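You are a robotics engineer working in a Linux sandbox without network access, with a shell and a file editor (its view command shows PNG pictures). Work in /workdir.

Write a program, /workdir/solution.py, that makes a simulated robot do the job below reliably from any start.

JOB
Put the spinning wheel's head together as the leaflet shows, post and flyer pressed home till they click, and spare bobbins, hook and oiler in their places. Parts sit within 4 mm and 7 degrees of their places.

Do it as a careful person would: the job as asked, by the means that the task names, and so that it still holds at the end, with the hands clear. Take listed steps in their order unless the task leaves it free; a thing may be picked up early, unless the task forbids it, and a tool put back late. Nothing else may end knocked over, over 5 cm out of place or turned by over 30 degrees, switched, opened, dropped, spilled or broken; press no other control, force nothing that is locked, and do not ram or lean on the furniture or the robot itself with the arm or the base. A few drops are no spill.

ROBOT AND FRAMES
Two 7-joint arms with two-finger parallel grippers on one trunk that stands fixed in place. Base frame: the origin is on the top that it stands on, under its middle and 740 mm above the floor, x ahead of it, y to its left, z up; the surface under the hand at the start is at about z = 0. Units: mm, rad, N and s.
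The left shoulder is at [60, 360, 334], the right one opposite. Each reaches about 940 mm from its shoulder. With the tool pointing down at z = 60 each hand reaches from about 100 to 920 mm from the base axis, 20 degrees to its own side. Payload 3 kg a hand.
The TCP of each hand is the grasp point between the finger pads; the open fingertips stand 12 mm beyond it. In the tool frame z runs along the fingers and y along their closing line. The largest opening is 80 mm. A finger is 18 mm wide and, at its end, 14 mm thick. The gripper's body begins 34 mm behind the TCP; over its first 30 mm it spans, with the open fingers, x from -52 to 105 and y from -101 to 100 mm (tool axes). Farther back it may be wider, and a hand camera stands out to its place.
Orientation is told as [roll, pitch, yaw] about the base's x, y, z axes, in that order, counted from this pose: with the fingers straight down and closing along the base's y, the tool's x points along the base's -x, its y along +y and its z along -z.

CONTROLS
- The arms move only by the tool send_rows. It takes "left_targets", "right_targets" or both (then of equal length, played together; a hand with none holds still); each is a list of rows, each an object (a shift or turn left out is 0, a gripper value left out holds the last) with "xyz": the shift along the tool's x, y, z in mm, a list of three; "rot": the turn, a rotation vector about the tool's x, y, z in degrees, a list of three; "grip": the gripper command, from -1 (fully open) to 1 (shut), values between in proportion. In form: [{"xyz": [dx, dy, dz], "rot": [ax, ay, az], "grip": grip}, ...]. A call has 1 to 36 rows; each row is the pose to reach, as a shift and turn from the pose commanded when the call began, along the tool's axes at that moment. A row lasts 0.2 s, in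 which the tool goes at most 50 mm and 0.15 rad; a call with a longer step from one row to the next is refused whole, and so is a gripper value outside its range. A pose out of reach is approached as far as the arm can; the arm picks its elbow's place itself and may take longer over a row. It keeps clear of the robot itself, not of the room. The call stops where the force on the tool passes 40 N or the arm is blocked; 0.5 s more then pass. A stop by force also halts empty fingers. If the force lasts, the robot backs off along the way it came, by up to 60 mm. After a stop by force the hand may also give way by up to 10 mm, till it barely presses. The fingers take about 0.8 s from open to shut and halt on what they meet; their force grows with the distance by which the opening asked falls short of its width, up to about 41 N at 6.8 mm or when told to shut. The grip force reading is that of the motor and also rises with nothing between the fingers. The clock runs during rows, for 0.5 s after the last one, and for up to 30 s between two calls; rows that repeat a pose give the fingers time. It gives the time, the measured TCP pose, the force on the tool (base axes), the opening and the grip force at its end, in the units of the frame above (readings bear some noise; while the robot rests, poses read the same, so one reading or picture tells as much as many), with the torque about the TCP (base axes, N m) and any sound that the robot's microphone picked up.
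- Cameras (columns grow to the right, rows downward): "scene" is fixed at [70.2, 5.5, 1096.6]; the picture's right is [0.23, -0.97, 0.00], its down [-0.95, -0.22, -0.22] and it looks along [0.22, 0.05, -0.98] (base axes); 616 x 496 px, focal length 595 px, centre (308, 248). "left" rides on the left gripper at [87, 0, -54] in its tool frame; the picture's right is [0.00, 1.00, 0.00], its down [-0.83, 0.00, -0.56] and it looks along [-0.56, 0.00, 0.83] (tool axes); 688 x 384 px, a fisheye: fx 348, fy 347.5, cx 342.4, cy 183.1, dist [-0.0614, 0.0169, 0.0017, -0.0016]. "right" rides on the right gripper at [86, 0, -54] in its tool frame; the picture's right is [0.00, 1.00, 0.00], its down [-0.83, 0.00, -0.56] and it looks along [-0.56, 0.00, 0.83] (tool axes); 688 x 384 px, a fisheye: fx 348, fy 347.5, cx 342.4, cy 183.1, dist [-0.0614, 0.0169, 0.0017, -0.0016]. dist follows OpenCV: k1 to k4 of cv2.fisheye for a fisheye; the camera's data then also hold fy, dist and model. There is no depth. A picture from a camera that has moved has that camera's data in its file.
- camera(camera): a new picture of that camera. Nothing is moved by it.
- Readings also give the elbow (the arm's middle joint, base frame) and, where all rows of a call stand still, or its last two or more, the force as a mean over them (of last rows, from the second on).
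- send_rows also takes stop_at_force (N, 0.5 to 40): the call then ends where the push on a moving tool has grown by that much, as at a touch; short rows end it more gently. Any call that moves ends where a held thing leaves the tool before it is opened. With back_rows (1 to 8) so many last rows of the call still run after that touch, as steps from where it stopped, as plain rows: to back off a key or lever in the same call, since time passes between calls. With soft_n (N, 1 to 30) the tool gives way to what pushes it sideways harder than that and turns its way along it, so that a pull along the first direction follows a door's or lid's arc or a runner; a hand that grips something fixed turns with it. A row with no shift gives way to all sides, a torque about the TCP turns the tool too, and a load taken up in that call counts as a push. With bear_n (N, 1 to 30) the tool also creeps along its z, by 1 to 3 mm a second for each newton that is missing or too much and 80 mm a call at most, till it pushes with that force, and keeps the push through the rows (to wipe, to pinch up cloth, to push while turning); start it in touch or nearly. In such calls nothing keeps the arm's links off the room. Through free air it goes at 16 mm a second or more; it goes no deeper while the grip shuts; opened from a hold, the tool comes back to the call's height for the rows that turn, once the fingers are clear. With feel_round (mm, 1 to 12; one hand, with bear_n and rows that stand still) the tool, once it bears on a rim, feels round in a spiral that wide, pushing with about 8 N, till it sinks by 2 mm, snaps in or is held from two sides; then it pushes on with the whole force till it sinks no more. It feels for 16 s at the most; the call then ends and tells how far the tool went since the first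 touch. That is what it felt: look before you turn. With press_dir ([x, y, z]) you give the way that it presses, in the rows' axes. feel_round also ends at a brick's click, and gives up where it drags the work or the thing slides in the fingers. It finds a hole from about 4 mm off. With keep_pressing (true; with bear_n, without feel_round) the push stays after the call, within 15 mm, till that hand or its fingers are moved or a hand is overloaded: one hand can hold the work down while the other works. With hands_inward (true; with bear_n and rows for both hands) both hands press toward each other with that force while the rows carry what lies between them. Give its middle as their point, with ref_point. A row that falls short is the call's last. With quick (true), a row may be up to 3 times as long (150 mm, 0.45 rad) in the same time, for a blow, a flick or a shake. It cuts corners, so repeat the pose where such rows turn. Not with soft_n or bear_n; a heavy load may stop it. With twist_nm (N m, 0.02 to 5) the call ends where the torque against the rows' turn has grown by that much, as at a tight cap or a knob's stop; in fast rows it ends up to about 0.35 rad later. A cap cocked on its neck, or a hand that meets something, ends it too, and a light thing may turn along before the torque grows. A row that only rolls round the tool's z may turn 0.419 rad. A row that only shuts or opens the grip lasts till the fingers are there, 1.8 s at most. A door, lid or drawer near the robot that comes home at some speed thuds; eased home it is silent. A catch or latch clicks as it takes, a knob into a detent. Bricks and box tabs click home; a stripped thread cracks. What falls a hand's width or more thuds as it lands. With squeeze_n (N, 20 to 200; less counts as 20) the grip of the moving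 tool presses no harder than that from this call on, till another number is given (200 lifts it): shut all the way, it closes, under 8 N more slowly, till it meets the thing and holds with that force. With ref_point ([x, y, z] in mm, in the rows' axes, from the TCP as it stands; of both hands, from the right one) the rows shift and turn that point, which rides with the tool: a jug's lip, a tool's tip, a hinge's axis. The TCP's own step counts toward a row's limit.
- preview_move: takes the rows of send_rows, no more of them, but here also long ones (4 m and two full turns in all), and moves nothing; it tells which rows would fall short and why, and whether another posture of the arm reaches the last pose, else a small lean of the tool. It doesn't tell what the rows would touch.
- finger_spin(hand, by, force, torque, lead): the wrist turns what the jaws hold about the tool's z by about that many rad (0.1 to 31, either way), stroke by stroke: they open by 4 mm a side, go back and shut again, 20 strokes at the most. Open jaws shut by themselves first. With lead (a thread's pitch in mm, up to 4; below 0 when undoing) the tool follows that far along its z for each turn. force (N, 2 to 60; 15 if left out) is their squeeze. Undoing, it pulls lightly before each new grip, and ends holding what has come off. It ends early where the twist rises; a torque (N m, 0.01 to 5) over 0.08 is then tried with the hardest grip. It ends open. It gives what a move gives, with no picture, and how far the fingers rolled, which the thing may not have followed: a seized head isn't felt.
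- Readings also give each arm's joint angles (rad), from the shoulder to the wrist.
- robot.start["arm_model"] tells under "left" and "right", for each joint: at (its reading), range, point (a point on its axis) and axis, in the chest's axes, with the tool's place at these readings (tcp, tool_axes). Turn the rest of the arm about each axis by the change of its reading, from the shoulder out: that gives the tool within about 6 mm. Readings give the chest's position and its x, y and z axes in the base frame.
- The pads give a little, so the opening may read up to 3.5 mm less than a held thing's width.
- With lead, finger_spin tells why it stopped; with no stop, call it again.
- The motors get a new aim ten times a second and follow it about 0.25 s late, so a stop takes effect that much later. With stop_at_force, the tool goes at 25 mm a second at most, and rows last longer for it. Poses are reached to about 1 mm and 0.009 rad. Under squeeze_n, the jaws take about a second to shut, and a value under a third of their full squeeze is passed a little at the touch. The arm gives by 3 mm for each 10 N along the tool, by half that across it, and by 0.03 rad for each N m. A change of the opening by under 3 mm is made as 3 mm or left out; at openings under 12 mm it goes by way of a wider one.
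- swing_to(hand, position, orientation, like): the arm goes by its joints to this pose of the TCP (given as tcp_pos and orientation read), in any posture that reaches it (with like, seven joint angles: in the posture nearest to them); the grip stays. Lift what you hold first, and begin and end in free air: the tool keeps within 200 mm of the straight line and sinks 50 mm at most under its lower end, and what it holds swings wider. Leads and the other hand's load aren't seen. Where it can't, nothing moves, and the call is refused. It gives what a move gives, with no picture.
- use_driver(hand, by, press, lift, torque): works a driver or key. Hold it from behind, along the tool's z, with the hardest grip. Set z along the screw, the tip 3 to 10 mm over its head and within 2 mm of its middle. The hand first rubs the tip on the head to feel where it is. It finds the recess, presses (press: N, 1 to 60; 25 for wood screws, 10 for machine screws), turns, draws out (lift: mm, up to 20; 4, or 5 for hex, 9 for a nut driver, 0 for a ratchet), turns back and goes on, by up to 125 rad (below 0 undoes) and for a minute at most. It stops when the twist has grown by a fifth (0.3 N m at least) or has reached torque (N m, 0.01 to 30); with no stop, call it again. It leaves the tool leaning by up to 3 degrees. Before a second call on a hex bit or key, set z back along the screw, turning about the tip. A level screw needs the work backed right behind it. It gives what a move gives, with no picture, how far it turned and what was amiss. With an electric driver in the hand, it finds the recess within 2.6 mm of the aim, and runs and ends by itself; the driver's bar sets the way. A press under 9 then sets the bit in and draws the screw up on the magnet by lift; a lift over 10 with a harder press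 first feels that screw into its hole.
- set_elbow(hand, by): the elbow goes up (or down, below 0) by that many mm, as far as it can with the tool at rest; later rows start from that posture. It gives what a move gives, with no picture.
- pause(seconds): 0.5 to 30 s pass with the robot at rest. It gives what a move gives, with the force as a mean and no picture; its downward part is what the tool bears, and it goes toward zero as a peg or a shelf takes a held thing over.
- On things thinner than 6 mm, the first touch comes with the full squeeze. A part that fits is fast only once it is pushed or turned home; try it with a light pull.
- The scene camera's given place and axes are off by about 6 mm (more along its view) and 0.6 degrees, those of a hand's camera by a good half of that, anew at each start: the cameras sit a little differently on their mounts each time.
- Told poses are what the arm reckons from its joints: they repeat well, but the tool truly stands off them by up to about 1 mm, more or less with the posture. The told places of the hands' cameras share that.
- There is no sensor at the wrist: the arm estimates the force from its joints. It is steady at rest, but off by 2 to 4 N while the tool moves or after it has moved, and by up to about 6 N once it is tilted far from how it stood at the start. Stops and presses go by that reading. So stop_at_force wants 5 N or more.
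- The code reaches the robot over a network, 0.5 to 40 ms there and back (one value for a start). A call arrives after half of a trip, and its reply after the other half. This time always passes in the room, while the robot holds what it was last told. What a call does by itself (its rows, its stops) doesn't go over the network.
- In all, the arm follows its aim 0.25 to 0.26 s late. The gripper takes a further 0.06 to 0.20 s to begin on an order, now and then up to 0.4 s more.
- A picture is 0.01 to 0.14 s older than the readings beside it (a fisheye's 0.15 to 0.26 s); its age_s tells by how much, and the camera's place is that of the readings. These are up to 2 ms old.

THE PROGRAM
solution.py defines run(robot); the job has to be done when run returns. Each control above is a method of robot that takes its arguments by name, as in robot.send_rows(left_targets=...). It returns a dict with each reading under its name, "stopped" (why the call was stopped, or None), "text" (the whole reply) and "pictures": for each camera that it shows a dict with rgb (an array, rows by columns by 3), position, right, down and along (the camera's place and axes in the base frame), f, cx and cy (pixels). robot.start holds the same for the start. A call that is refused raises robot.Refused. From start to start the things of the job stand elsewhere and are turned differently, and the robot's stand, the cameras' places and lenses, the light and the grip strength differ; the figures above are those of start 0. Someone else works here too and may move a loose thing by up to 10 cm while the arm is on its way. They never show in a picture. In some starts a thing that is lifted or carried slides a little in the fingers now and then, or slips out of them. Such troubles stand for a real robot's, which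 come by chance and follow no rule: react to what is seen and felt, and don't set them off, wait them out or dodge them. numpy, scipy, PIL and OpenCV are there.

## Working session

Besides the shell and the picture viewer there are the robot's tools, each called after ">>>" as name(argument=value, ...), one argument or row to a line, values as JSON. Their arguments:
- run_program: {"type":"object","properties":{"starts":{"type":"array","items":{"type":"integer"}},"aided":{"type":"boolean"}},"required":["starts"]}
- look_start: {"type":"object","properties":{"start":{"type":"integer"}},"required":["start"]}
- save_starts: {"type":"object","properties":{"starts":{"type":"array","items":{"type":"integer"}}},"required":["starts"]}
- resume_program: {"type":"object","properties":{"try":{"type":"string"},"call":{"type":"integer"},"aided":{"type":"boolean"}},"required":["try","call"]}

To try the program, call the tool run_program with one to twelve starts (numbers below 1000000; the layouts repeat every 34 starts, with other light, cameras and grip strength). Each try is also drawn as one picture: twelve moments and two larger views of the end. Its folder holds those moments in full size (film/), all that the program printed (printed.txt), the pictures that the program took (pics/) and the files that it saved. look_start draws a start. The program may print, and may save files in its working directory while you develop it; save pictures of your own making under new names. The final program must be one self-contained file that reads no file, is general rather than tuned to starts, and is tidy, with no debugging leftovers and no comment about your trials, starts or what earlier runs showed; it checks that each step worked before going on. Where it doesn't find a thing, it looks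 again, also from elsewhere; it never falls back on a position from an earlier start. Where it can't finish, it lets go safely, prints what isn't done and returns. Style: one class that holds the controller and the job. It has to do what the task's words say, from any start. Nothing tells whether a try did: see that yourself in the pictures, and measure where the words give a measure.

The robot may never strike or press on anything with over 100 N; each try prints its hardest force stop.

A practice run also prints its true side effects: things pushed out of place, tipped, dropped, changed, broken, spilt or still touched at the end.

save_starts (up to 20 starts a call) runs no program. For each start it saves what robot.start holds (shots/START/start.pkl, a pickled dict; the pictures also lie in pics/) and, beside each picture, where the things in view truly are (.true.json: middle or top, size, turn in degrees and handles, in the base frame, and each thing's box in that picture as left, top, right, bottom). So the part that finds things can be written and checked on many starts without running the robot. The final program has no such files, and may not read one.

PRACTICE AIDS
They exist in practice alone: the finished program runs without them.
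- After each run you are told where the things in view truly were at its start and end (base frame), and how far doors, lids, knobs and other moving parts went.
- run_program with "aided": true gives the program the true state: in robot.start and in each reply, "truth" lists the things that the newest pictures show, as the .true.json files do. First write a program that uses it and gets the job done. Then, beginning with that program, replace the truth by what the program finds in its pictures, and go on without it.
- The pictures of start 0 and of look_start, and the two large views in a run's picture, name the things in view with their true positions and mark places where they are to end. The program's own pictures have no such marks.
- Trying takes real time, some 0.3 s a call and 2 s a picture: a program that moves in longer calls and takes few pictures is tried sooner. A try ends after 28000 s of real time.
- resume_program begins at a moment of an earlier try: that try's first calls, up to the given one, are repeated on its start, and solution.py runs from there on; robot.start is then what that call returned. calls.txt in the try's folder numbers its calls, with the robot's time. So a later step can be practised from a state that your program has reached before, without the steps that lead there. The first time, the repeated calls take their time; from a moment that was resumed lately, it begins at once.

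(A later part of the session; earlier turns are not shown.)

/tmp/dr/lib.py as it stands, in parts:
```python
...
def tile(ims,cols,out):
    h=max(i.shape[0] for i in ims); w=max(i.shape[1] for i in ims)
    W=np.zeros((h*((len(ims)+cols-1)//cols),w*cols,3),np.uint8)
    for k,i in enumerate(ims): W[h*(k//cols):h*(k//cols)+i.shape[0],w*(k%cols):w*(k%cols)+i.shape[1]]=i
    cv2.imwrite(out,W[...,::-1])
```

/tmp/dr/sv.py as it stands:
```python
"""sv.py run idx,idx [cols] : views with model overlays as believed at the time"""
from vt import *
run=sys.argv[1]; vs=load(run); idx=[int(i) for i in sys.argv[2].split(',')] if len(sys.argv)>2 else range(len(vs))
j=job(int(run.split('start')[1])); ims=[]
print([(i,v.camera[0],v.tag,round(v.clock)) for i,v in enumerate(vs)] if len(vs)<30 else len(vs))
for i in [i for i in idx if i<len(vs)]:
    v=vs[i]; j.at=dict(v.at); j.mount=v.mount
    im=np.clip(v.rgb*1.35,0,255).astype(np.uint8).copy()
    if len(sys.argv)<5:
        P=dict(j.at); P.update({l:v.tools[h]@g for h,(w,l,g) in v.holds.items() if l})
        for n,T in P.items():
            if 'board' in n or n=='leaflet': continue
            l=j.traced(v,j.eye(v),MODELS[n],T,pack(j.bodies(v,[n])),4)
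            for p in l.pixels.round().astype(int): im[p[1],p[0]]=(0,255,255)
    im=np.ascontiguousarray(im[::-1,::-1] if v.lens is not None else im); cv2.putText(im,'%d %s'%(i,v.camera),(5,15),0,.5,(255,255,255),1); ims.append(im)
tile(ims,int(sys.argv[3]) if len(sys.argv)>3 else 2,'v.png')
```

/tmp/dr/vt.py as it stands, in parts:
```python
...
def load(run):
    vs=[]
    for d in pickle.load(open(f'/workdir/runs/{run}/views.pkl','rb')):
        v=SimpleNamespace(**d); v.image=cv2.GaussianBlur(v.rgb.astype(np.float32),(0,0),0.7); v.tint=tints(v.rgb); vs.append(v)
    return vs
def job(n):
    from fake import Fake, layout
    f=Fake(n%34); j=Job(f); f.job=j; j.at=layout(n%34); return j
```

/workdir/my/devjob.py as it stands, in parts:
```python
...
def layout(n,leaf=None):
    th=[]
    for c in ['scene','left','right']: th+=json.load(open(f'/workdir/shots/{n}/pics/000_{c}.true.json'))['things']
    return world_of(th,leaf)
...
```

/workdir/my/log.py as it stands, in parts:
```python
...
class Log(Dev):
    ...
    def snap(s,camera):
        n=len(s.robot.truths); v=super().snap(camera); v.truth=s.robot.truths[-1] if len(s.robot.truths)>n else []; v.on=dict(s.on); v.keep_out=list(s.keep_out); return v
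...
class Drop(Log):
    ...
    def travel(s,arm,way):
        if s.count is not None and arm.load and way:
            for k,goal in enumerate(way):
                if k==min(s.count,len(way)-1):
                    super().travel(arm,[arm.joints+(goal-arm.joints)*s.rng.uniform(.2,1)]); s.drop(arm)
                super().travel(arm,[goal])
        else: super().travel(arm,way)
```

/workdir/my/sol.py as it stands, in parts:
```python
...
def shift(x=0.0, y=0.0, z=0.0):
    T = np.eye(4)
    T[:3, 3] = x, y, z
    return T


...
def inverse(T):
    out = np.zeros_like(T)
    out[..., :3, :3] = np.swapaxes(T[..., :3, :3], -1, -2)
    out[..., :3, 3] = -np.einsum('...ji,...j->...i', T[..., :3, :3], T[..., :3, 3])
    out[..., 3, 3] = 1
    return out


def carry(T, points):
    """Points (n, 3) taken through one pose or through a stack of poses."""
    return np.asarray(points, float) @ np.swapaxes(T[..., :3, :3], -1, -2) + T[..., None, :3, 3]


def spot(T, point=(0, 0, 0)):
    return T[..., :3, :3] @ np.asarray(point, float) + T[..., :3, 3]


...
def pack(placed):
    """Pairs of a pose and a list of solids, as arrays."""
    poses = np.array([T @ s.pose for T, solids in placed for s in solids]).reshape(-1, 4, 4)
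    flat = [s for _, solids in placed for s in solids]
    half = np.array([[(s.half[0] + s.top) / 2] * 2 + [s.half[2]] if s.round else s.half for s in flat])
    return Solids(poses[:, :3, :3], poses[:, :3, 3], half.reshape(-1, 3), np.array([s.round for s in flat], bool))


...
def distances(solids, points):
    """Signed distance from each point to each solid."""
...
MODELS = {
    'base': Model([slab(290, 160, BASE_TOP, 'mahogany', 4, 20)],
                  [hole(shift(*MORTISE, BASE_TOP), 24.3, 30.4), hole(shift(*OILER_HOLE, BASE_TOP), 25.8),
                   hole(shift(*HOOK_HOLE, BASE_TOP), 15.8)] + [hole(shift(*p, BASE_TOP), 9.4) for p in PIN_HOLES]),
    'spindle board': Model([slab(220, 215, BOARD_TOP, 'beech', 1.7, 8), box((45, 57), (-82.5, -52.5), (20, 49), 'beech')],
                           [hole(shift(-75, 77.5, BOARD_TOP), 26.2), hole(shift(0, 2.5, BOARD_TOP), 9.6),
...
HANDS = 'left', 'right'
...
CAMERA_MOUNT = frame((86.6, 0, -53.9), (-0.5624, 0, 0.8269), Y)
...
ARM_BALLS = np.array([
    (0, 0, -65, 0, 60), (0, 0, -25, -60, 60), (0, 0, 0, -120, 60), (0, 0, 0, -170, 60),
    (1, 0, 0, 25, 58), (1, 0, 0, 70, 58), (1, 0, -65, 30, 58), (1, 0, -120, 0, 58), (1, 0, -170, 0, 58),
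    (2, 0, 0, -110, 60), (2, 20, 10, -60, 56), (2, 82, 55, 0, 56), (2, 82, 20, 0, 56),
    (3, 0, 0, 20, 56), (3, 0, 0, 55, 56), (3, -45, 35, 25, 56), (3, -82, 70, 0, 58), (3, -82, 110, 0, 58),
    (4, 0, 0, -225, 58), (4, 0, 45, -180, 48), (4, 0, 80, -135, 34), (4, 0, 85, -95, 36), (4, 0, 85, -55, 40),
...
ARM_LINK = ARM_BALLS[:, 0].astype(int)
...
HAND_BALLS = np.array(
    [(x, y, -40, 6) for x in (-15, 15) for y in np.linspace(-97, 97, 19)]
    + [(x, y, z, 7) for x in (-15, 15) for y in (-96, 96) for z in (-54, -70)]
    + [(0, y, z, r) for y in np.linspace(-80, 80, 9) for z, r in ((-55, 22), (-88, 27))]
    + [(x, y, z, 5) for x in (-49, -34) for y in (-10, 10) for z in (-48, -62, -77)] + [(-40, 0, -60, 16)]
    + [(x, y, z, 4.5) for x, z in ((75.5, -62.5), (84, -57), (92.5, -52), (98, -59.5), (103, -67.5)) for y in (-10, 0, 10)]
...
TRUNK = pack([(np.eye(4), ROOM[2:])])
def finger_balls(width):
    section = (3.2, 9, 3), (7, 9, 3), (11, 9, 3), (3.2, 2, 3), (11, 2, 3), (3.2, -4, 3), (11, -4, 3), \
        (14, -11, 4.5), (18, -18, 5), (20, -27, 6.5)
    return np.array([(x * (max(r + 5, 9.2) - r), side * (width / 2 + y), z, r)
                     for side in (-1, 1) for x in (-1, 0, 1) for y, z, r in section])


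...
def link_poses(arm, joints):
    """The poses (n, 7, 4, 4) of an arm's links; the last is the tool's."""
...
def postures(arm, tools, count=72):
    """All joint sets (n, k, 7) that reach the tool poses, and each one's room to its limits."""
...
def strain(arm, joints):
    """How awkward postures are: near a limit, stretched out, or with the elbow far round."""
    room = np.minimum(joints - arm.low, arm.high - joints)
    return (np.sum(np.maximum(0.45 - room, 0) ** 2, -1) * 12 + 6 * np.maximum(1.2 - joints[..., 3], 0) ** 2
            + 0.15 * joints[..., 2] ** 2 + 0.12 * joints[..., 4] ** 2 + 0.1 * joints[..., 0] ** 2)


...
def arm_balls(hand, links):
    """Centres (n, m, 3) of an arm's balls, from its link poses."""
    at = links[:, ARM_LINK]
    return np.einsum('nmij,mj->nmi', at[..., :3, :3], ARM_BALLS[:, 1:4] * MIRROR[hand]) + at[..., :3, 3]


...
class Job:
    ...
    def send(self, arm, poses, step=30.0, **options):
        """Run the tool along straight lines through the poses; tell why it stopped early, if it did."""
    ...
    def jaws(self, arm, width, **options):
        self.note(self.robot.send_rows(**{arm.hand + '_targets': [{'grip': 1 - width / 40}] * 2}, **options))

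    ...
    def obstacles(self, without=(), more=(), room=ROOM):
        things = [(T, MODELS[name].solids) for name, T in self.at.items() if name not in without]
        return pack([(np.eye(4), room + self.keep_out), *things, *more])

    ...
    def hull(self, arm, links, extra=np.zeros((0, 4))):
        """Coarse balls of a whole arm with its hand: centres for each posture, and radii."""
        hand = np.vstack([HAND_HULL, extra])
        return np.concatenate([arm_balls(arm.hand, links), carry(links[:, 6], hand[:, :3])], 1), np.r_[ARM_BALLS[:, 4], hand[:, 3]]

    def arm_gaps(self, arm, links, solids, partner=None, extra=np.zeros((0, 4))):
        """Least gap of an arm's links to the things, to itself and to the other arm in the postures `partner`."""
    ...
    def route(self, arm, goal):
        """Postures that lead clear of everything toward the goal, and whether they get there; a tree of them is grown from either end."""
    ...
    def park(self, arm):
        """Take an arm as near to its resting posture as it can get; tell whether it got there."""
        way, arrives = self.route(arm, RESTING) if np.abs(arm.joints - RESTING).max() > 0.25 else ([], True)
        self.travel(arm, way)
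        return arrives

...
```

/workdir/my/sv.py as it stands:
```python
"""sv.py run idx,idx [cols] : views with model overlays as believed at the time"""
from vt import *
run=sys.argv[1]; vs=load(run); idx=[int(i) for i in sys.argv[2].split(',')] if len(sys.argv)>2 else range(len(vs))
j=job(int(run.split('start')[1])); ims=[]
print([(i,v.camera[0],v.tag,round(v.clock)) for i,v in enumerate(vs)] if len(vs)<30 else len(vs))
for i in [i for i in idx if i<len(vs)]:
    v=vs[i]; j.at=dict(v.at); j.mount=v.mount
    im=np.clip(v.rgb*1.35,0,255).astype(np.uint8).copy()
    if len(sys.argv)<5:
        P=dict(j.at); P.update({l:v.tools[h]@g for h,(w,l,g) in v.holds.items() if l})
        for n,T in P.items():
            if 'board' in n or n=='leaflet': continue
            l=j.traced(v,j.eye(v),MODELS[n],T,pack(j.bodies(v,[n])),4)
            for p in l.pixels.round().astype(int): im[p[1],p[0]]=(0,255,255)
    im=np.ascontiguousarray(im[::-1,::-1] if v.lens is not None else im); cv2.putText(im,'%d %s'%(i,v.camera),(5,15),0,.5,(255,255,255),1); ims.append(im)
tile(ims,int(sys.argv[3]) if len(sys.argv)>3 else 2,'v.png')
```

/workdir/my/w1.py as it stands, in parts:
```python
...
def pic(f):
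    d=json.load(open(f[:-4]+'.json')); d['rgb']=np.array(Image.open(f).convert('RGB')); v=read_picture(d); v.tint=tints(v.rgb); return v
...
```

View /workdir/my/v.png

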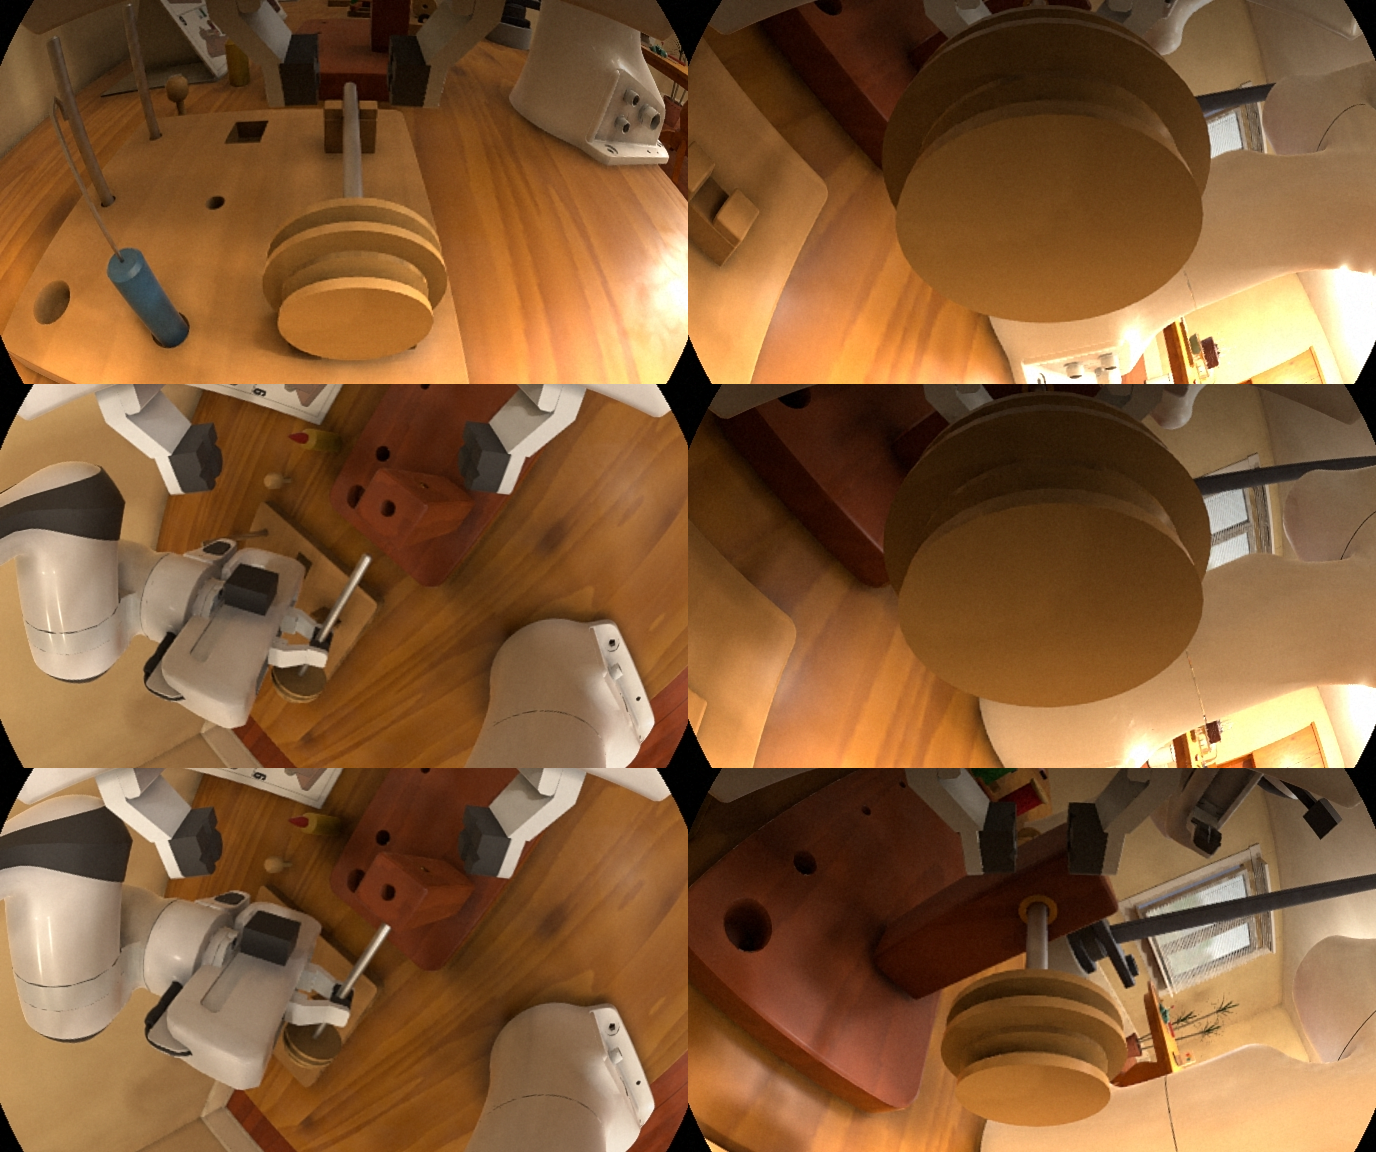

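```bash
cd /workdir/my; python3 - <<'E'
from w1 import *
from devjob import layout
fs=['../runs/028_start121/pics/%s.png'%s for s in ('183_right','184_left','188_right','189_left')]
ims=[]
for f in fs:
    v=pic(f); T=v.told@inverse(CAMERA_MOUNT); print(f[-14:],spot(T).round(1),T[:3,:3].T.round(2).tolist()); ims.append(np.clip(v.rgb[::-1,::-1]*1.4,0,255).astype(np.uint8))
tile(ims,2,'v.png')
v=pic(fs[1]); T=v.told@inverse(CAMERA_MOUNT); j=job(121); a=j.arms['left']
hb=np.vstack([HAND_BALLS,finger_balls(0)]); p=carry(T,hb[:,:3])
for n,P in j.at.items():
    d=(distances(pack([(P,MODELS[n].solids)]),p)-hb[:,3:4]).min()
    if d<80: print(n,d)
print('trunk',(distances(TRUNK,p)-hb[:,3:4]).min())
q,room=postures(a,T[None],72); q=q[0][room[0]>0.03]
for x in q[::3]:
    L=link_poses(a,x); c=arm_balls('left',L)[0]; print(x.round(2),strain(a,x).round(2),'arm_gap',j.arm_gaps(a,L,j.obstacles()).round(),'zmin',(c[:,2]-ARM_BALLS[:,4])[ARM_LINK>1].min().round())
E
ls ../runs/028_start121/film; grep -n "144 \|145 \|146 \|147 " ../runs/028_start121/calls.txt
```

```text
/183_right.png [280.7 135.7 139. ] [[0.7, 0.03, -0.71], [0.03, -1.0, -0.0], [-0.71, -0.02, -0.71]]
s/184_left.png [256.6 349.2 125.3] [[-0.86, 0.13, -0.49], [0.49, -0.0, -0.87], [-0.11, -0.99, -0.06]]
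/188_right.png [280.  170.7 140.2] [[0.7, 0.02, -0.72], [0.03, -1.0, 0.0], [-0.72, -0.02, -0.7]]
s/189_left.png [256.7 349.1 125.3] [[-0.86, 0.13, -0.49], [0.49, -0.0, -0.87], [-0.11, -0.99, -0.06]]
base 5.629887580871582
spindle board 14.337310791015625
spindle 0.8849048614501953
trunk 48.64411926269531
[ 0.91  1.66 -1.19  2.55  1.07  2.84 -2.94] 2.53 arm_gap [-11.] zmin 55.0
[ 0.8   1.34 -1.18  2.61  1.11  2.56 -2.71] 0.5 arm_gap [7.] zmin 55.0
[ 0.58  0.89 -1.08  2.66  1.05  2.17 -2.47] 0.49 arm_gap [15.] zmin 55.0
[ 0.11  0.48 -0.73  2.71  0.9   1.79 -2.24] 0.48 arm_gap [15.] zmin 55.0
[-0.94  0.34  0.19  2.75  0.7   1.51 -2.  ] 0.64 arm_gap [15.] zmin 55.0
[-1.69  0.51  0.81  2.79  0.47  1.32 -1.77] 1.07 arm_gap [15.] zmin 55.0
[-2.    0.74  0.99  2.81  0.22  1.23 -1.53] 1.33 arm_gap [15.] zmin 55.0
[-2.19  0.96  1.02  2.81 -0.04  1.2  -1.3 ] 1.45 arm_gap [15.] zmin 55.0
[-2.35  1.19  1.01  2.8  -0.29  1.25 -1.06] 1.47 arm_gap [15.] zmin 55.0
[-2.52  1.45  0.97  2.78 -0.53  1.37 -0.82] 1.92 arm_gap [15.] zmin 55.0
[-2.23 -1.66  1.95  2.55  1.07  2.84 -2.94] 3.3 arm_gap [-11.] zmin 55.0
[-2.34 -1.34  1.97  2.61  1.11  2.56 -2.71] 1.36 arm_gap [7.] zmin 55.0
[-2.56 -0.89  2.06  2.66  1.05  2.17 -2.47] 1.83 arm_gap [15.] zmin 55.0
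[ 1.88 -0.38 -2.66  2.76  0.62  1.43 -1.92] 2.75 arm_gap [15.] zmin 55.0
[ 1.32 -0.59 -2.24  2.79  0.39  1.28 -1.69] 1.66 arm_gap [15.] zmin 55.0
[ 1.07 -0.81 -2.13  2.81  0.13  1.21 -1.45] 1.6 arm_gap [15.] zmin 55.0
[ 0.89 -1.04 -2.12  2.81 -0.12  1.21 -1.22] 1.56 arm_gap [15.] zmin 55.0
[ 0.74 -1.28 -2.14  2.79 -0.37  1.28 -0.98] 1.48 arm_gap [15.] zmin 55.0
[ 0.56 -1.55 -2.19  2.77 -0.61  1.42 -0.75] 2.22 arm_gap [15.] zmin 55.0
00_0s.png
01_31s.png
02_78s.png
03_102s.png
04_198s.png
05_251s.png
06_328s.png
07_412s.png
08_511s.png
09_658s.png
10_796s.png
11_904s.png
144:144 394.8 s swing_to
145:145 396.4 s swing_to
146:146 397.9 s swing_to
147:147 400.1 s swing_to
```

View /workdir/my/v.png

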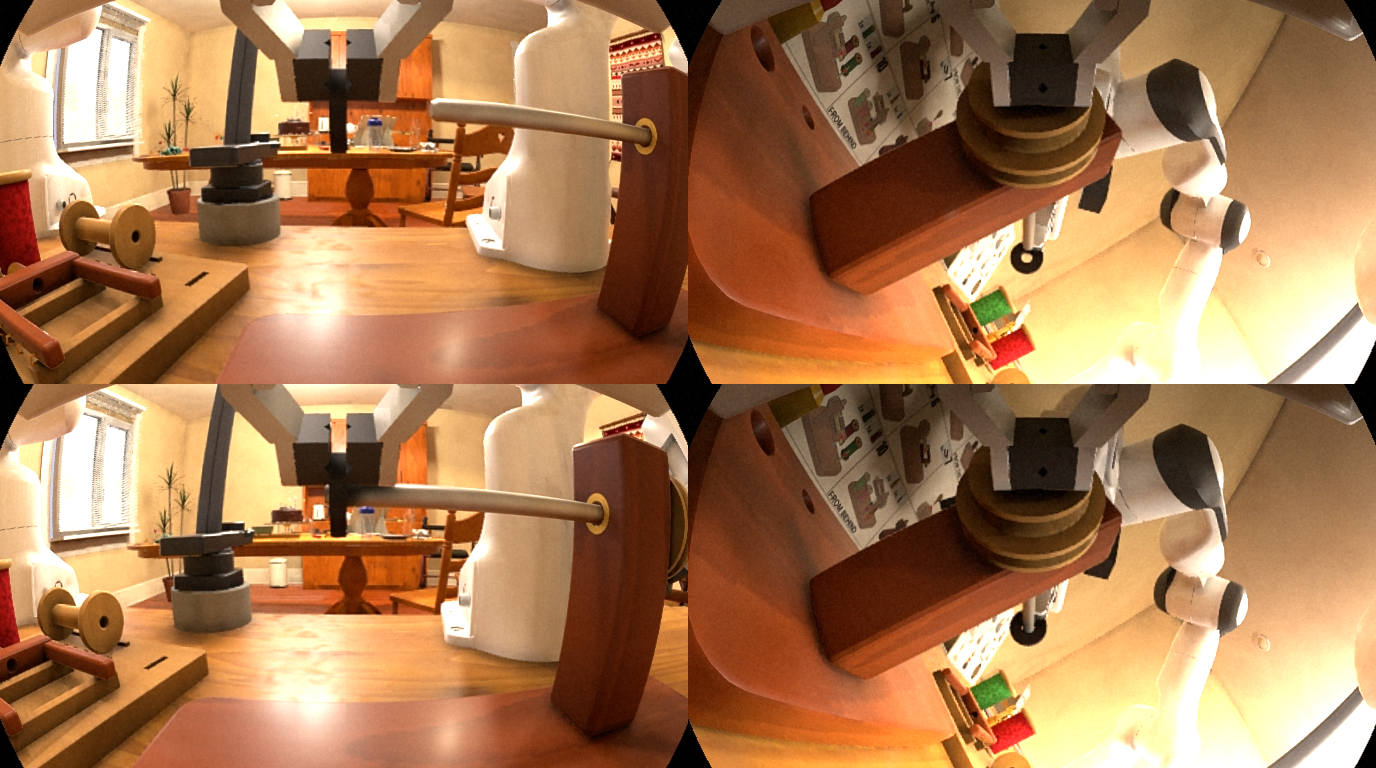

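```bash
cd /workdir; cat > solution.py <<'E'
import sys; sys.path.insert(0,'/workdir/my')
from log import *
def run(robot):
    j=Log(robot); leaf=[]; j.at=layout(21,leaf); j.keep_out=leaf
    L,R=j.arms['left'],j.arms['right']
    j.jaws(R,0)
    j.park(L)
    for arm,q in ((R,[-0.251,-1.243,1.787,2.114,0.497,1.314,1.094]),(L,[-0.429,-0.59,-0.052,2.18,-0.583,1.351,-0.824])):
        way,ok=j.route(arm,np.array(q)); print(ok,len(way))
        try: j.travel(arm,way)
        except Exception as e: print(repr(e), j.reply['text'])
    def tell(): print(j.reply['stopped'],R.joints,spot(R.tool),R.force,[k for k in j.reply if 'leant' in k or 'clear' in k],j.arm_gaps(R,link_poses(R,R.joints),j.obstacles(),L.joints))
    tell()
    for c in ('scene','left'): j.snap(c)
    j.send(R,[shift(z=25)@R.aim]); tell()
    j.send(R,[shift(z=-45)@R.aim]); tell(); print(j.reply['text'])
    for c in ('scene','left'): j.snap(c)
    j.send(R,[shift(z=45)@R.aim]); tell()
    j.send(R,[shift(z=-45)@R.aim],stop_at_force=12); tell(); print(j.reply['text'])
E
```

```text
(no output)
```

>>> run_program(
  starts=[157],
  aided=true,
)

```text
start 157: the program ran to its end; ended at 31 s after 25 calls; force stops 0; side effects: none; picture: runs/031_start157/film.png
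truly, at the start (base frame, mm): spinning head base middle [229.0, 105.0, 15.0], turned 1.0 degrees; whorl spindle middle [248.0, 328.0, 47.0], turned -11.0 degrees; leather washer middle [244.0, -175.0, 25.0], turned 172.0 degrees; empty bobbin middle [232.0, -272.0, 46.0], turned 172.0 degrees; tension knob middle [451.0, 82.0, 20.0], turned 87.0 degrees; blue threading hook middle [316.0, 406.0, 61.0], turned -88.0 degrees; yellow oiler middle [278.0, 505.0, 40.0], turned 35.0 degrees; steel bobbin pin middle [395.0, 258.0, 65.0], turned -88.0 degrees; red wool bobbin middle [292.0, -338.0, 63.0], turned -98.0 degrees; steel bobbin pin middle [393.0, 333.0, 65.0], turned -88.0 degrees; green wool bobbin middle [366.0, -348.0, 63.0], turned -98.0 degrees; bearing post middle [212.0, 489.0, 18.0], turned -8.0 degrees; wooden flyer middle [331.0, -235.0, 38.0], turned 79.0 degrees; spinning head leaflet middle [598.0, 12.0, 133.0], turned -85.0 degrees; spindle parts board middle [315.0, 331.0, 25.0], turned -88.0 degrees
truly, at the end (base frame, mm): spinning head base middle [229.0, 105.0, 15.0], turned 1.0 degrees; whorl spindle middle [248.0, 328.0, 47.0], turned -11.0 degrees; leather washer middle [244.0, -175.0, 25.0], turned 172.0 degrees; empty bobbin middle [232.0, -272.0, 46.0], turned 172.0 degrees; tension knob middle [451.0, 82.0, 20.0], turned 87.0 degrees; blue threading hook middle [316.0, 406.0, 61.0], turned -88.0 degrees; yellow oiler middle [278.0, 505.0, 40.0], turned 35.0 degrees; steel bobbin pin middle [395.0, 258.0, 65.0], turned -88.0 degrees; red wool bobbin middle [292.0, -338.0, 63.0], turned -98.0 degrees; steel bobbin pin middle [393.0, 333.0, 65.0], turned -88.0 degrees; green wool bobbin middle [366.0, -348.0, 63.0], turned -98.0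 degrees; bearing post middle [212.0, 489.0, 18.0], turned -8.0 degrees; wooden flyer middle [331.0, -235.0, 38.0], turned 79.0 degrees; spindle parts board middle [315.0, 331.0, 25.0], turned -88.0 degrees
bow: [-59.2, 434.1, 629.2]
right_tcp_pos: [30.0, 126.0, 162.6]
right_orientation: [-0.611, -0.704, 0.354]
right_wrist_force: [-2.9, -2.3, -3.4]
right_ft_torque: [-0.06, -0.47, 0.13]
right_gripper_width: 0.0
right_grip_force: 26.8
right_joint angles: [-0.094, -1.297, 1.77, 2.005, 0.478, 1.388, 1.204]
right_elbow: [-240.0, -250.9, 404.1]
chest position: [-0.1, -0.1, 334.0]
chest axes: [[1.0, 0.0, 0.0], [0.0, 1.0, 0.0], [0.0, 0.0, 1.0]]
True 1
None [-0.09 -1.3   1.77  2.    0.48  1.39  1.2 ] [ 29.8 126.  162.6] [-2.9 -2.3 -3.3] [] [6.01]
None [-0.08 -1.27  1.73  2.01  0.45  1.41  1.19] [ 30.1 125.6 187.2] [-2.2 -2.8 -5.1] [] [6.34]
None [-0.11 -1.31  1.81  2.    0.5   1.36  1.22] [ 30.1 125.8 142.9] [-2.7 -1.2 -3. ] [] [5.86]
clock: 27.5
left_tcp_pos: [372.9, 640.6, 559.3]
left_orientation: [0.522, 0.277, -0.344]
left_wrist_force: [-0.3, 0.9, -0.7]
left_ft_torque: [-0.03, 0.19, -0.03]
left_gripper_width: 80.1
left_grip_force: 0.2
left_joint angles: [-0.424, -0.59, -0.056, 2.18, -0.586, 1.354, -0.82]
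left_elbow: [-39.8, 320.0, 642.0]
right_tcp_pos: [30.1, 125.8, 142.9]
right_orientation: [-0.613, -0.705, 0.354]
right_wrist_force: [-2.7, -1.2, -3.0]
right_ft_torque: [0.02, -0.49, 0.06]
right_gripper_width: 0.0
right_grip_force: 26.5
right_joint angles: [-0.106, -1.307, 1.806, 2.002, 0.496, 1.365, 1.222]
right_elbow: [-240.0, -247.1, 398.1]
right joints allow a turn about the tool's z of: [1.047, -2.793]
chest position: [-0.1, -0.1, 334.0]
chest axes: [[1.0, 0.0, 0.0], [0.0, 1.0, 0.0], [0.0, 0.0, 1.0]]
None [-0.08 -1.27  1.73  2.01  0.44  1.41  1.19] [ 30.  125.9 188. ] [-3.8  0.  -2.3] [] [6.82]
None [-0.11 -1.3   1.81  2.    0.49  1.36  1.23] [ 30.  125.7 142.8] [-3.8 -2.5 -2.1] [] [5.55]
clock: 31.3
left_tcp_pos: [372.9, 640.6, 559.3]
left_orientation: [0.522, 0.277, -0.344]
left_wrist_force: [-0.4, 0.9, -0.6]
left_ft_torque: [-0.05, 0.18, -0.04]
left_gripper_width: 80.1
left_grip_force: 0.0
left_joint angles: [-0.424, -0.59, -0.056, 2.18, -0.586, 1.354, -0.82]
left_elbow: [-39.8, 320.0, 642.0]
right_tcp_pos: [30.0, 125.7, 142.8]
right_orientation: [-0.611, -0.703, 0.354]
right_wrist_force: [-3.8, -2.5, -2.1]
right_ft_torque: [-0.07, -0.66, 0.22]
right_gripper_width: 0.0
right_grip_force: 26.6
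right_joint angles: [-0.108, -1.3, 1.81, 2.004, 0.49, 1.361, 1.227]
right_elbow: [-239.0, -246.9, 399.0]
right joints allow a turn about the tool's z of: [1.047, -2.793]
chest position: [-0.1, -0.1, 334.0]
chest axes: [[1.0, 0.0, 0.0], [0.0, 1.0, 0.0], [0.0, 0.0, 1.0]]
```

```bash
cd /workdir; head -12 runs/031_start157/printed.txt | cut -c1-300; python3 - <<'E'
s=open('solution.py').read()
s=s.replace("    tell()\n    for c","    q=np.array([-0.251,-1.243,1.787,2.114,0.497,1.314,1.094]); T=link_poses(R,q)[0,6]; print(j.send(R,[shift(z=25)@R.aim,shift(z=25)@T,T],stop_at_force=15)); print(j.reply['text'])\n    tell()\n    for c",1)
open('solution.py','w').write(s)
E
cd my; python3 - <<'E'
from vt import *
vs=load('028_start157'); j=job(157); v=vs[44]; j.at=dict(v.at); R=j.arms['right']; L=j.arms['left']
for i in (42,43,44): print(i,vs[i].camera,{h:spot(vs[i].links[h][0,6]).round() for h in HANDS},{h:spot(vs[i].links[h][0,3]).round() for h in HANDS})
a,ra=j.hull(R,v.links['right']); b,rb=j.hull(L,v.links['left']); d=np.linalg.norm(a[0][:,None]-b[0][None],axis=-1)-ra[:,None]-rb; i,k=np.unravel_index(d.argmin(),d.shape); print(d.min(),a[0][i],ra[i],b[0][k],rb[k],k)
print(j.arm_gaps(R,v.links['right'],j.obstacles()))
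E
```

```text
True 3
Refused('it found no way there; nothing moved') clock: 22.7
left_tcp_pos: [138.4, 852.4, 386.8]
left_orientation: [-0.048, 0.071, 0.213]
left_wrist_force: [1.1, 0.1, -0.1]
left_ft_torque: [-0.17, 0.12, 0.02]
left_gripper_width: 80.1
left_grip_force: 0.0
left_joint angles: [-0.021, -0.475, -1.19, 2.051, -0.476, 1.389, -0.824]
left_elbow: [-59.2, 434.1, 629.2]
right_tcp_pos: [30.0, 126.0, 162.6]
right_orientation: [-0.611, -0.704, 0.354]
42 left {'left': array([ 324., -277.,   96.]), 'right': array([ 139., -853.,  387.])} {'left': array([290., 182., 482.]), 'right': array([ -59., -434.,  629.])}
43 left {'left': array([387.,  45., 130.]), 'right': array([133.,  97., 153.])} {'left': array([232., 388., 610.]), 'right': array([-216., -208.,  419.])}
44 right {'left': array([387.,  45., 130.]), 'right': array([133.,  97., 153.])} {'left': array([232., 388., 610.]), 'right': array([-216., -208.,  419.])}
39.16719517577192 [ -8.45 211.07 312.31] 48.0 [101.37 303.5  334.  ] 58.0 5
[36.25]
```

>>> run_program(
  starts=[157],
  aided=true,
)

```text
start 157: the program ran to its end; ended at 38 s after 26 calls; force stops 0; side effects: none; picture: runs/032_start157/film.png
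truly, at the start (base frame, mm): spinning head base middle [229.0, 105.0, 15.0], turned 1.0 degrees; whorl spindle middle [248.0, 328.0, 47.0], turned -11.0 degrees; leather washer middle [244.0, -175.0, 25.0], turned 172.0 degrees; empty bobbin middle [232.0, -272.0, 46.0], turned 172.0 degrees; tension knob middle [451.0, 82.0, 20.0], turned 87.0 degrees; blue threading hook middle [316.0, 406.0, 61.0], turned -88.0 degrees; yellow oiler middle [278.0, 505.0, 40.0], turned 35.0 degrees; steel bobbin pin middle [395.0, 258.0, 65.0], turned -88.0 degrees; red wool bobbin middle [292.0, -338.0, 63.0], turned -98.0 degrees; steel bobbin pin middle [393.0, 333.0, 65.0], turned -88.0 degrees; green wool bobbin middle [366.0, -348.0, 63.0], turned -98.0 degrees; bearing post middle [212.0, 489.0, 18.0], turned -8.0 degrees; wooden flyer middle [331.0, -235.0, 38.0], turned 79.0 degrees; spinning head leaflet middle [598.0, 12.0, 133.0], turned -85.0 degrees; spindle parts board middle [315.0, 331.0, 25.0], turned -88.0 degrees
truly, at the end (base frame, mm): spinning head base middle [229.0, 105.0, 15.0], turned 1.0 degrees; whorl spindle middle [248.0, 328.0, 47.0], turned -11.0 degrees; leather washer middle [244.0, -175.0, 25.0], turned 172.0 degrees; empty bobbin middle [232.0, -272.0, 46.0], turned 172.0 degrees; tension knob middle [451.0, 82.0, 20.0], turned 87.0 degrees; blue threading hook middle [316.0, 406.0, 61.0], turned -88.0 degrees; yellow oiler middle [278.0, 505.0, 40.0], turned 35.0 degrees; steel bobbin pin middle [395.0, 258.0, 65.0], turned -88.0 degrees; red wool bobbin middle [292.0, -338.0, 63.0], turned -98.0 degrees; steel bobbin pin middle [393.0, 333.0, 65.0], turned -88.0 degrees; green wool bobbin middle [366.0, -348.0, 63.0], turned -98.0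 degrees; bearing post middle [212.0, 489.0, 18.0], turned -8.0 degrees; wooden flyer middle [331.0, -235.0, 38.0], turned 79.0 degrees; spindle parts board middle [315.0, 331.0, 25.0], turned -88.0 degrees; bobbin board middle [299.0, -268.0, 18.0], turned -98.0 degrees
ght_orientation: [-0.637, -0.606, 0.239]
right_wrist_force: [-3.3, -3.6, -1.4]
right_ft_torque: [-0.06, -0.58, 0.19]
right_gripper_width: 0.0
right_grip_force: 26.8
right_joint angles: [-0.248, -1.244, 1.785, 2.119, 0.501, 1.307, 1.094]
right_elbow: [-216.1, -207.0, 419.0]
right joints allow a turn about the tool's z of: [1.222, -1.047]
chest position: [-0.1, -0.1, 334.0]
chest axes: [[1.0, 0.0, 0.0], [0.0, 1.0, 0.0], [0.0, 0.0, 1.0]]
None [-0.25 -1.24  1.78  2.12  0.5   1.31  1.09] [131.4  98.2 150.5] [-3.3 -3.6 -1.4] [] [-1.42]
None [-0.23 -1.22  1.74  2.12  0.47  1.34  1.08] [131.5  98.  175.9] [-4.  -2.3 -4.4] [] [-5.09]
None [-0.26 -1.27  1.82  2.11  0.53  1.29  1.1 ] [132.   98.  130.7] [-4.6 -2.7 -3.6] [] [4.02]
clock: 33.9
left_tcp_pos: [373.1, 640.1, 558.8]
left_orientation: [0.525, 0.276, -0.349]
left_wrist_force: [1.1, 1.4, -0.2]
left_ft_torque: [-0.22, 0.25, -0.05]
left_gripper_width: 80.1
left_grip_force: 0.1
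left_joint angles: [-0.422, -0.593, -0.058, 2.183, -0.588, 1.347, -0.82]
left_elbow: [-41.0, 320.0, 641.8]
right_tcp_pos: [132.0, 98.0, 130.7]
right_orientation: [-0.642, -0.607, 0.241]
right_wrist_force: [-4.6, -2.7, -3.6]
right_ft_torque: [-0.02, -0.42, 0.33]
right_gripper_width: 0.0
right_grip_force: 26.8
right_joint angles: [-0.262, -1.272, 1.82, 2.11, 0.532, 1.292, 1.101]
right_elbow: [-217.1, -203.1, 408.1]
right joints allow a turn about the tool's z of: [1.222, -1.047]
chest position: [-0.1, -0.1, 334.0]
chest axes: [[1.0, 0.0, 0.0], [0.0, 1.0, 0.0], [0.0, 0.0, 1.0]]
None [-0.23 -1.23  1.74  2.12  0.47  1.34  1.07] [131.9  97.9 175.5] [-4.5 -3.3 -2.7] [] [-5.24]
None [-0.26 -1.26  1.82  2.11  0.53  1.29  1.11] [132.   98.2 130.7] [-4.6 -5.  -1.5] [] [4.21]
clock: 37.7
left_tcp_pos: [373.1, 640.1, 558.7]
left_orientation: [0.525, 0.276, -0.347]
left_wrist_force: [1.1, 1.5, -0.2]
left_ft_torque: [-0.24, 0.25, -0.04]
left_gripper_width: 80.1
left_grip_force: 0.0
left_joint angles: [-0.422, -0.593, -0.058, 2.183, -0.588, 1.347, -0.82]
left_elbow: [-41.0, 320.0, 641.8]
right_tcp_pos: [132.0, 98.2, 130.7]
right_orientation: [-0.641, -0.607, 0.241]
right_wrist_force: [-4.6, -5.0, -1.5]
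right_ft_torque: [0.23, -0.5, 0.36]
right_gripper_width: 0.0
right_grip_force: 26.4
right_joint angles: [-0.264, -1.264, 1.824, 2.112, 0.525, 1.286, 1.107]
right_elbow: [-216.0, -203.0, 409.8]
right joints allow a turn about the tool's z of: [1.222, -1.047]
chest position: [-0.1, -0.1, 334.0]
chest axes: [[1.0, 0.0, 0.0], [0.0, 1.0, 0.0], [0.0, 0.0, 1.0]]
```

```bash
cd /workdir/my; python3 sv.py 028_start157 40,41,44 2; grep -n "in_place\|let go\|fit " ../runs/028_start157/log.txt | tail -12 | cut -c1-200; python3 - <<'E'
from vt import *
vs=load('028_start157')
for i in (30,31,36,37,39,40,41,44):
    print(i,[(t['name'][:8],t['centre']) for t in vs[i].truth if t['name'] in('whorl spindle','bearing post','empty bobbin','leather washer')], spot(vs[i].at['spindle'],(0,0,61)).round() if 'spindle' in vs[i].at else '')
E
```

```text
45
98:  515 #193 v37   fit washer (0.3 -0.2 2.4 -0.1 0.3 -0.0) sup 0.70 n 206 err(1.6 0.8 1.5) tilt 90
99:  515 #193 v37   in_place washer True
102:  549 #201 v38   refit bobbin board True (0.3 -0.6 -0.0) sup 0.57 n 3274* (0.3 -0.8 0.0) sup 0.59 n 3258 err(-0.2 0.1 0.1) tilt 0 dyaw 0.1
103:  549 #201 v38   fit empty bobbin (0.0 -0.4 0.4 -0.2 0.0 0.1) sup 0.62 n 880 err(0.2 0.3 0.2) tilt 90
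108:  586 #212 v40    refit base True (0.1 -0.2 -0.1) sup 0.78 n 297* (0.3 0.2 -0.3) sup 0.80 n 297 err(-0.0 1.2 -0.0) tilt 0 dyaw -0.6
110:  593 #213 v40    let go empty bobbin F (2.1 2.8 -3.6) w 18.7 rel (0.8 0.5 0.4)
111:  596 #216 v41   refit base True (-0.4 0.1 0.1) sup 0.37 n 1589* (1.4 -1.4 0.1) sup 0.35 n 1578 err(-0.4 1.3 0.1) tilt 0 dyaw -0.5
112:  596 #216 v41   fit empty bobbin (0.9 -1.0 1.6 -0.2 -0.2 0.0) sup 0.55 n 868 err(0.8 -0.3 1.2) tilt 90
113:  596 #216 v41   in_place empty bobbin True
116:  604 #219 v42   refit bobbin board True (-0.3 -0.4 0.1) sup 0.60 n 2962* (-0.3 -0.4 0.1) sup 0.60 n 2961 err(-0.6 -0.3 0.6) tilt 0 dyaw 0.1
117:  604 #219 v42   fit flyer (0.1 -0.1 -0.0 0.0 -0.3 0.3) sup 0.55 n 493 err(-0.5 -0.7 0.6) tilt 90
123:  666 #235 v44    refit base False (-0.2 -0.2 -0.0) sup 0.17 n 2068 (1.5 -3.6 -0.8) sup 0.23 n 2065 err(-6.4 10.3 0.1) tilt 0 dyaw -2.5
30 [('whorl sp', [151.0, 83.0, 124.0]), ('leather ', [244.0, -175.0, 25.0]), ('empty bo', [232.0, -272.0, 46.0]), ('bearing ', [202.0, 74.0, 82.0])] [151.  84. 126.]
31 [('whorl sp', [151.0, 83.0, 124.0]), ('leather ', [244.0, -175.0, 25.0]), ('empty bo', [232.0, -272.0, 46.0]), ('bearing ', [202.0, 74.0, 82.0])] [151.  84. 126.]
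36 [('whorl sp', [244.0, 68.0, 125.0]), ('leather ', [322.0, 55.0, 126.0]), ('empty bo', [232.0, -272.0, 46.0]), ('bearing ', [202.0, 75.0, 82.0])] [244.  68. 126.]
37 [('whorl sp', [243.0, 68.0, 125.0]), ('leather ', [226.0, 70.0, 124.0]), ('empty bo', [232.0, -272.0, 46.0]), ('bearing ', [202.0, 75.0, 82.0])] [243.  68. 126.]
39 [('whorl sp', [243.0, 68.0, 125.0]), ('leather ', [226.0, 70.0, 124.0]), ('empty bo', [396.0, 43.0, 125.0]), ('bearing ', [202.0, 75.0, 82.0])] [243.  68. 126.]
40 [('whorl sp', [243.0, 68.0, 125.0]), ('leather ', [226.0, 70.0, 125.0]), ('empty bo', [362.0, 49.0, 126.0]), ('bearing ', [202.0, 75.0, 82.0])] [244.  69. 126.]
41 [('whorl sp', [199.0, 75.0, 125.0]), ('leather ', [222.0, 71.0, 124.0]), ('empty bo', [266.0, 64.0, 124.0]), ('bearing ', [201.0, 75.0, 82.0])] [244.  69. 126.]
44 [('whorl sp', [213.0, 62.0, 125.0]), ('leather ', [235.0, 59.0, 124.0]), ('empty bo', [283.0, 54.0, 124.0]), ('bearing ', [208.0, 63.0, 82.0])] [243.  69. 126.]
```

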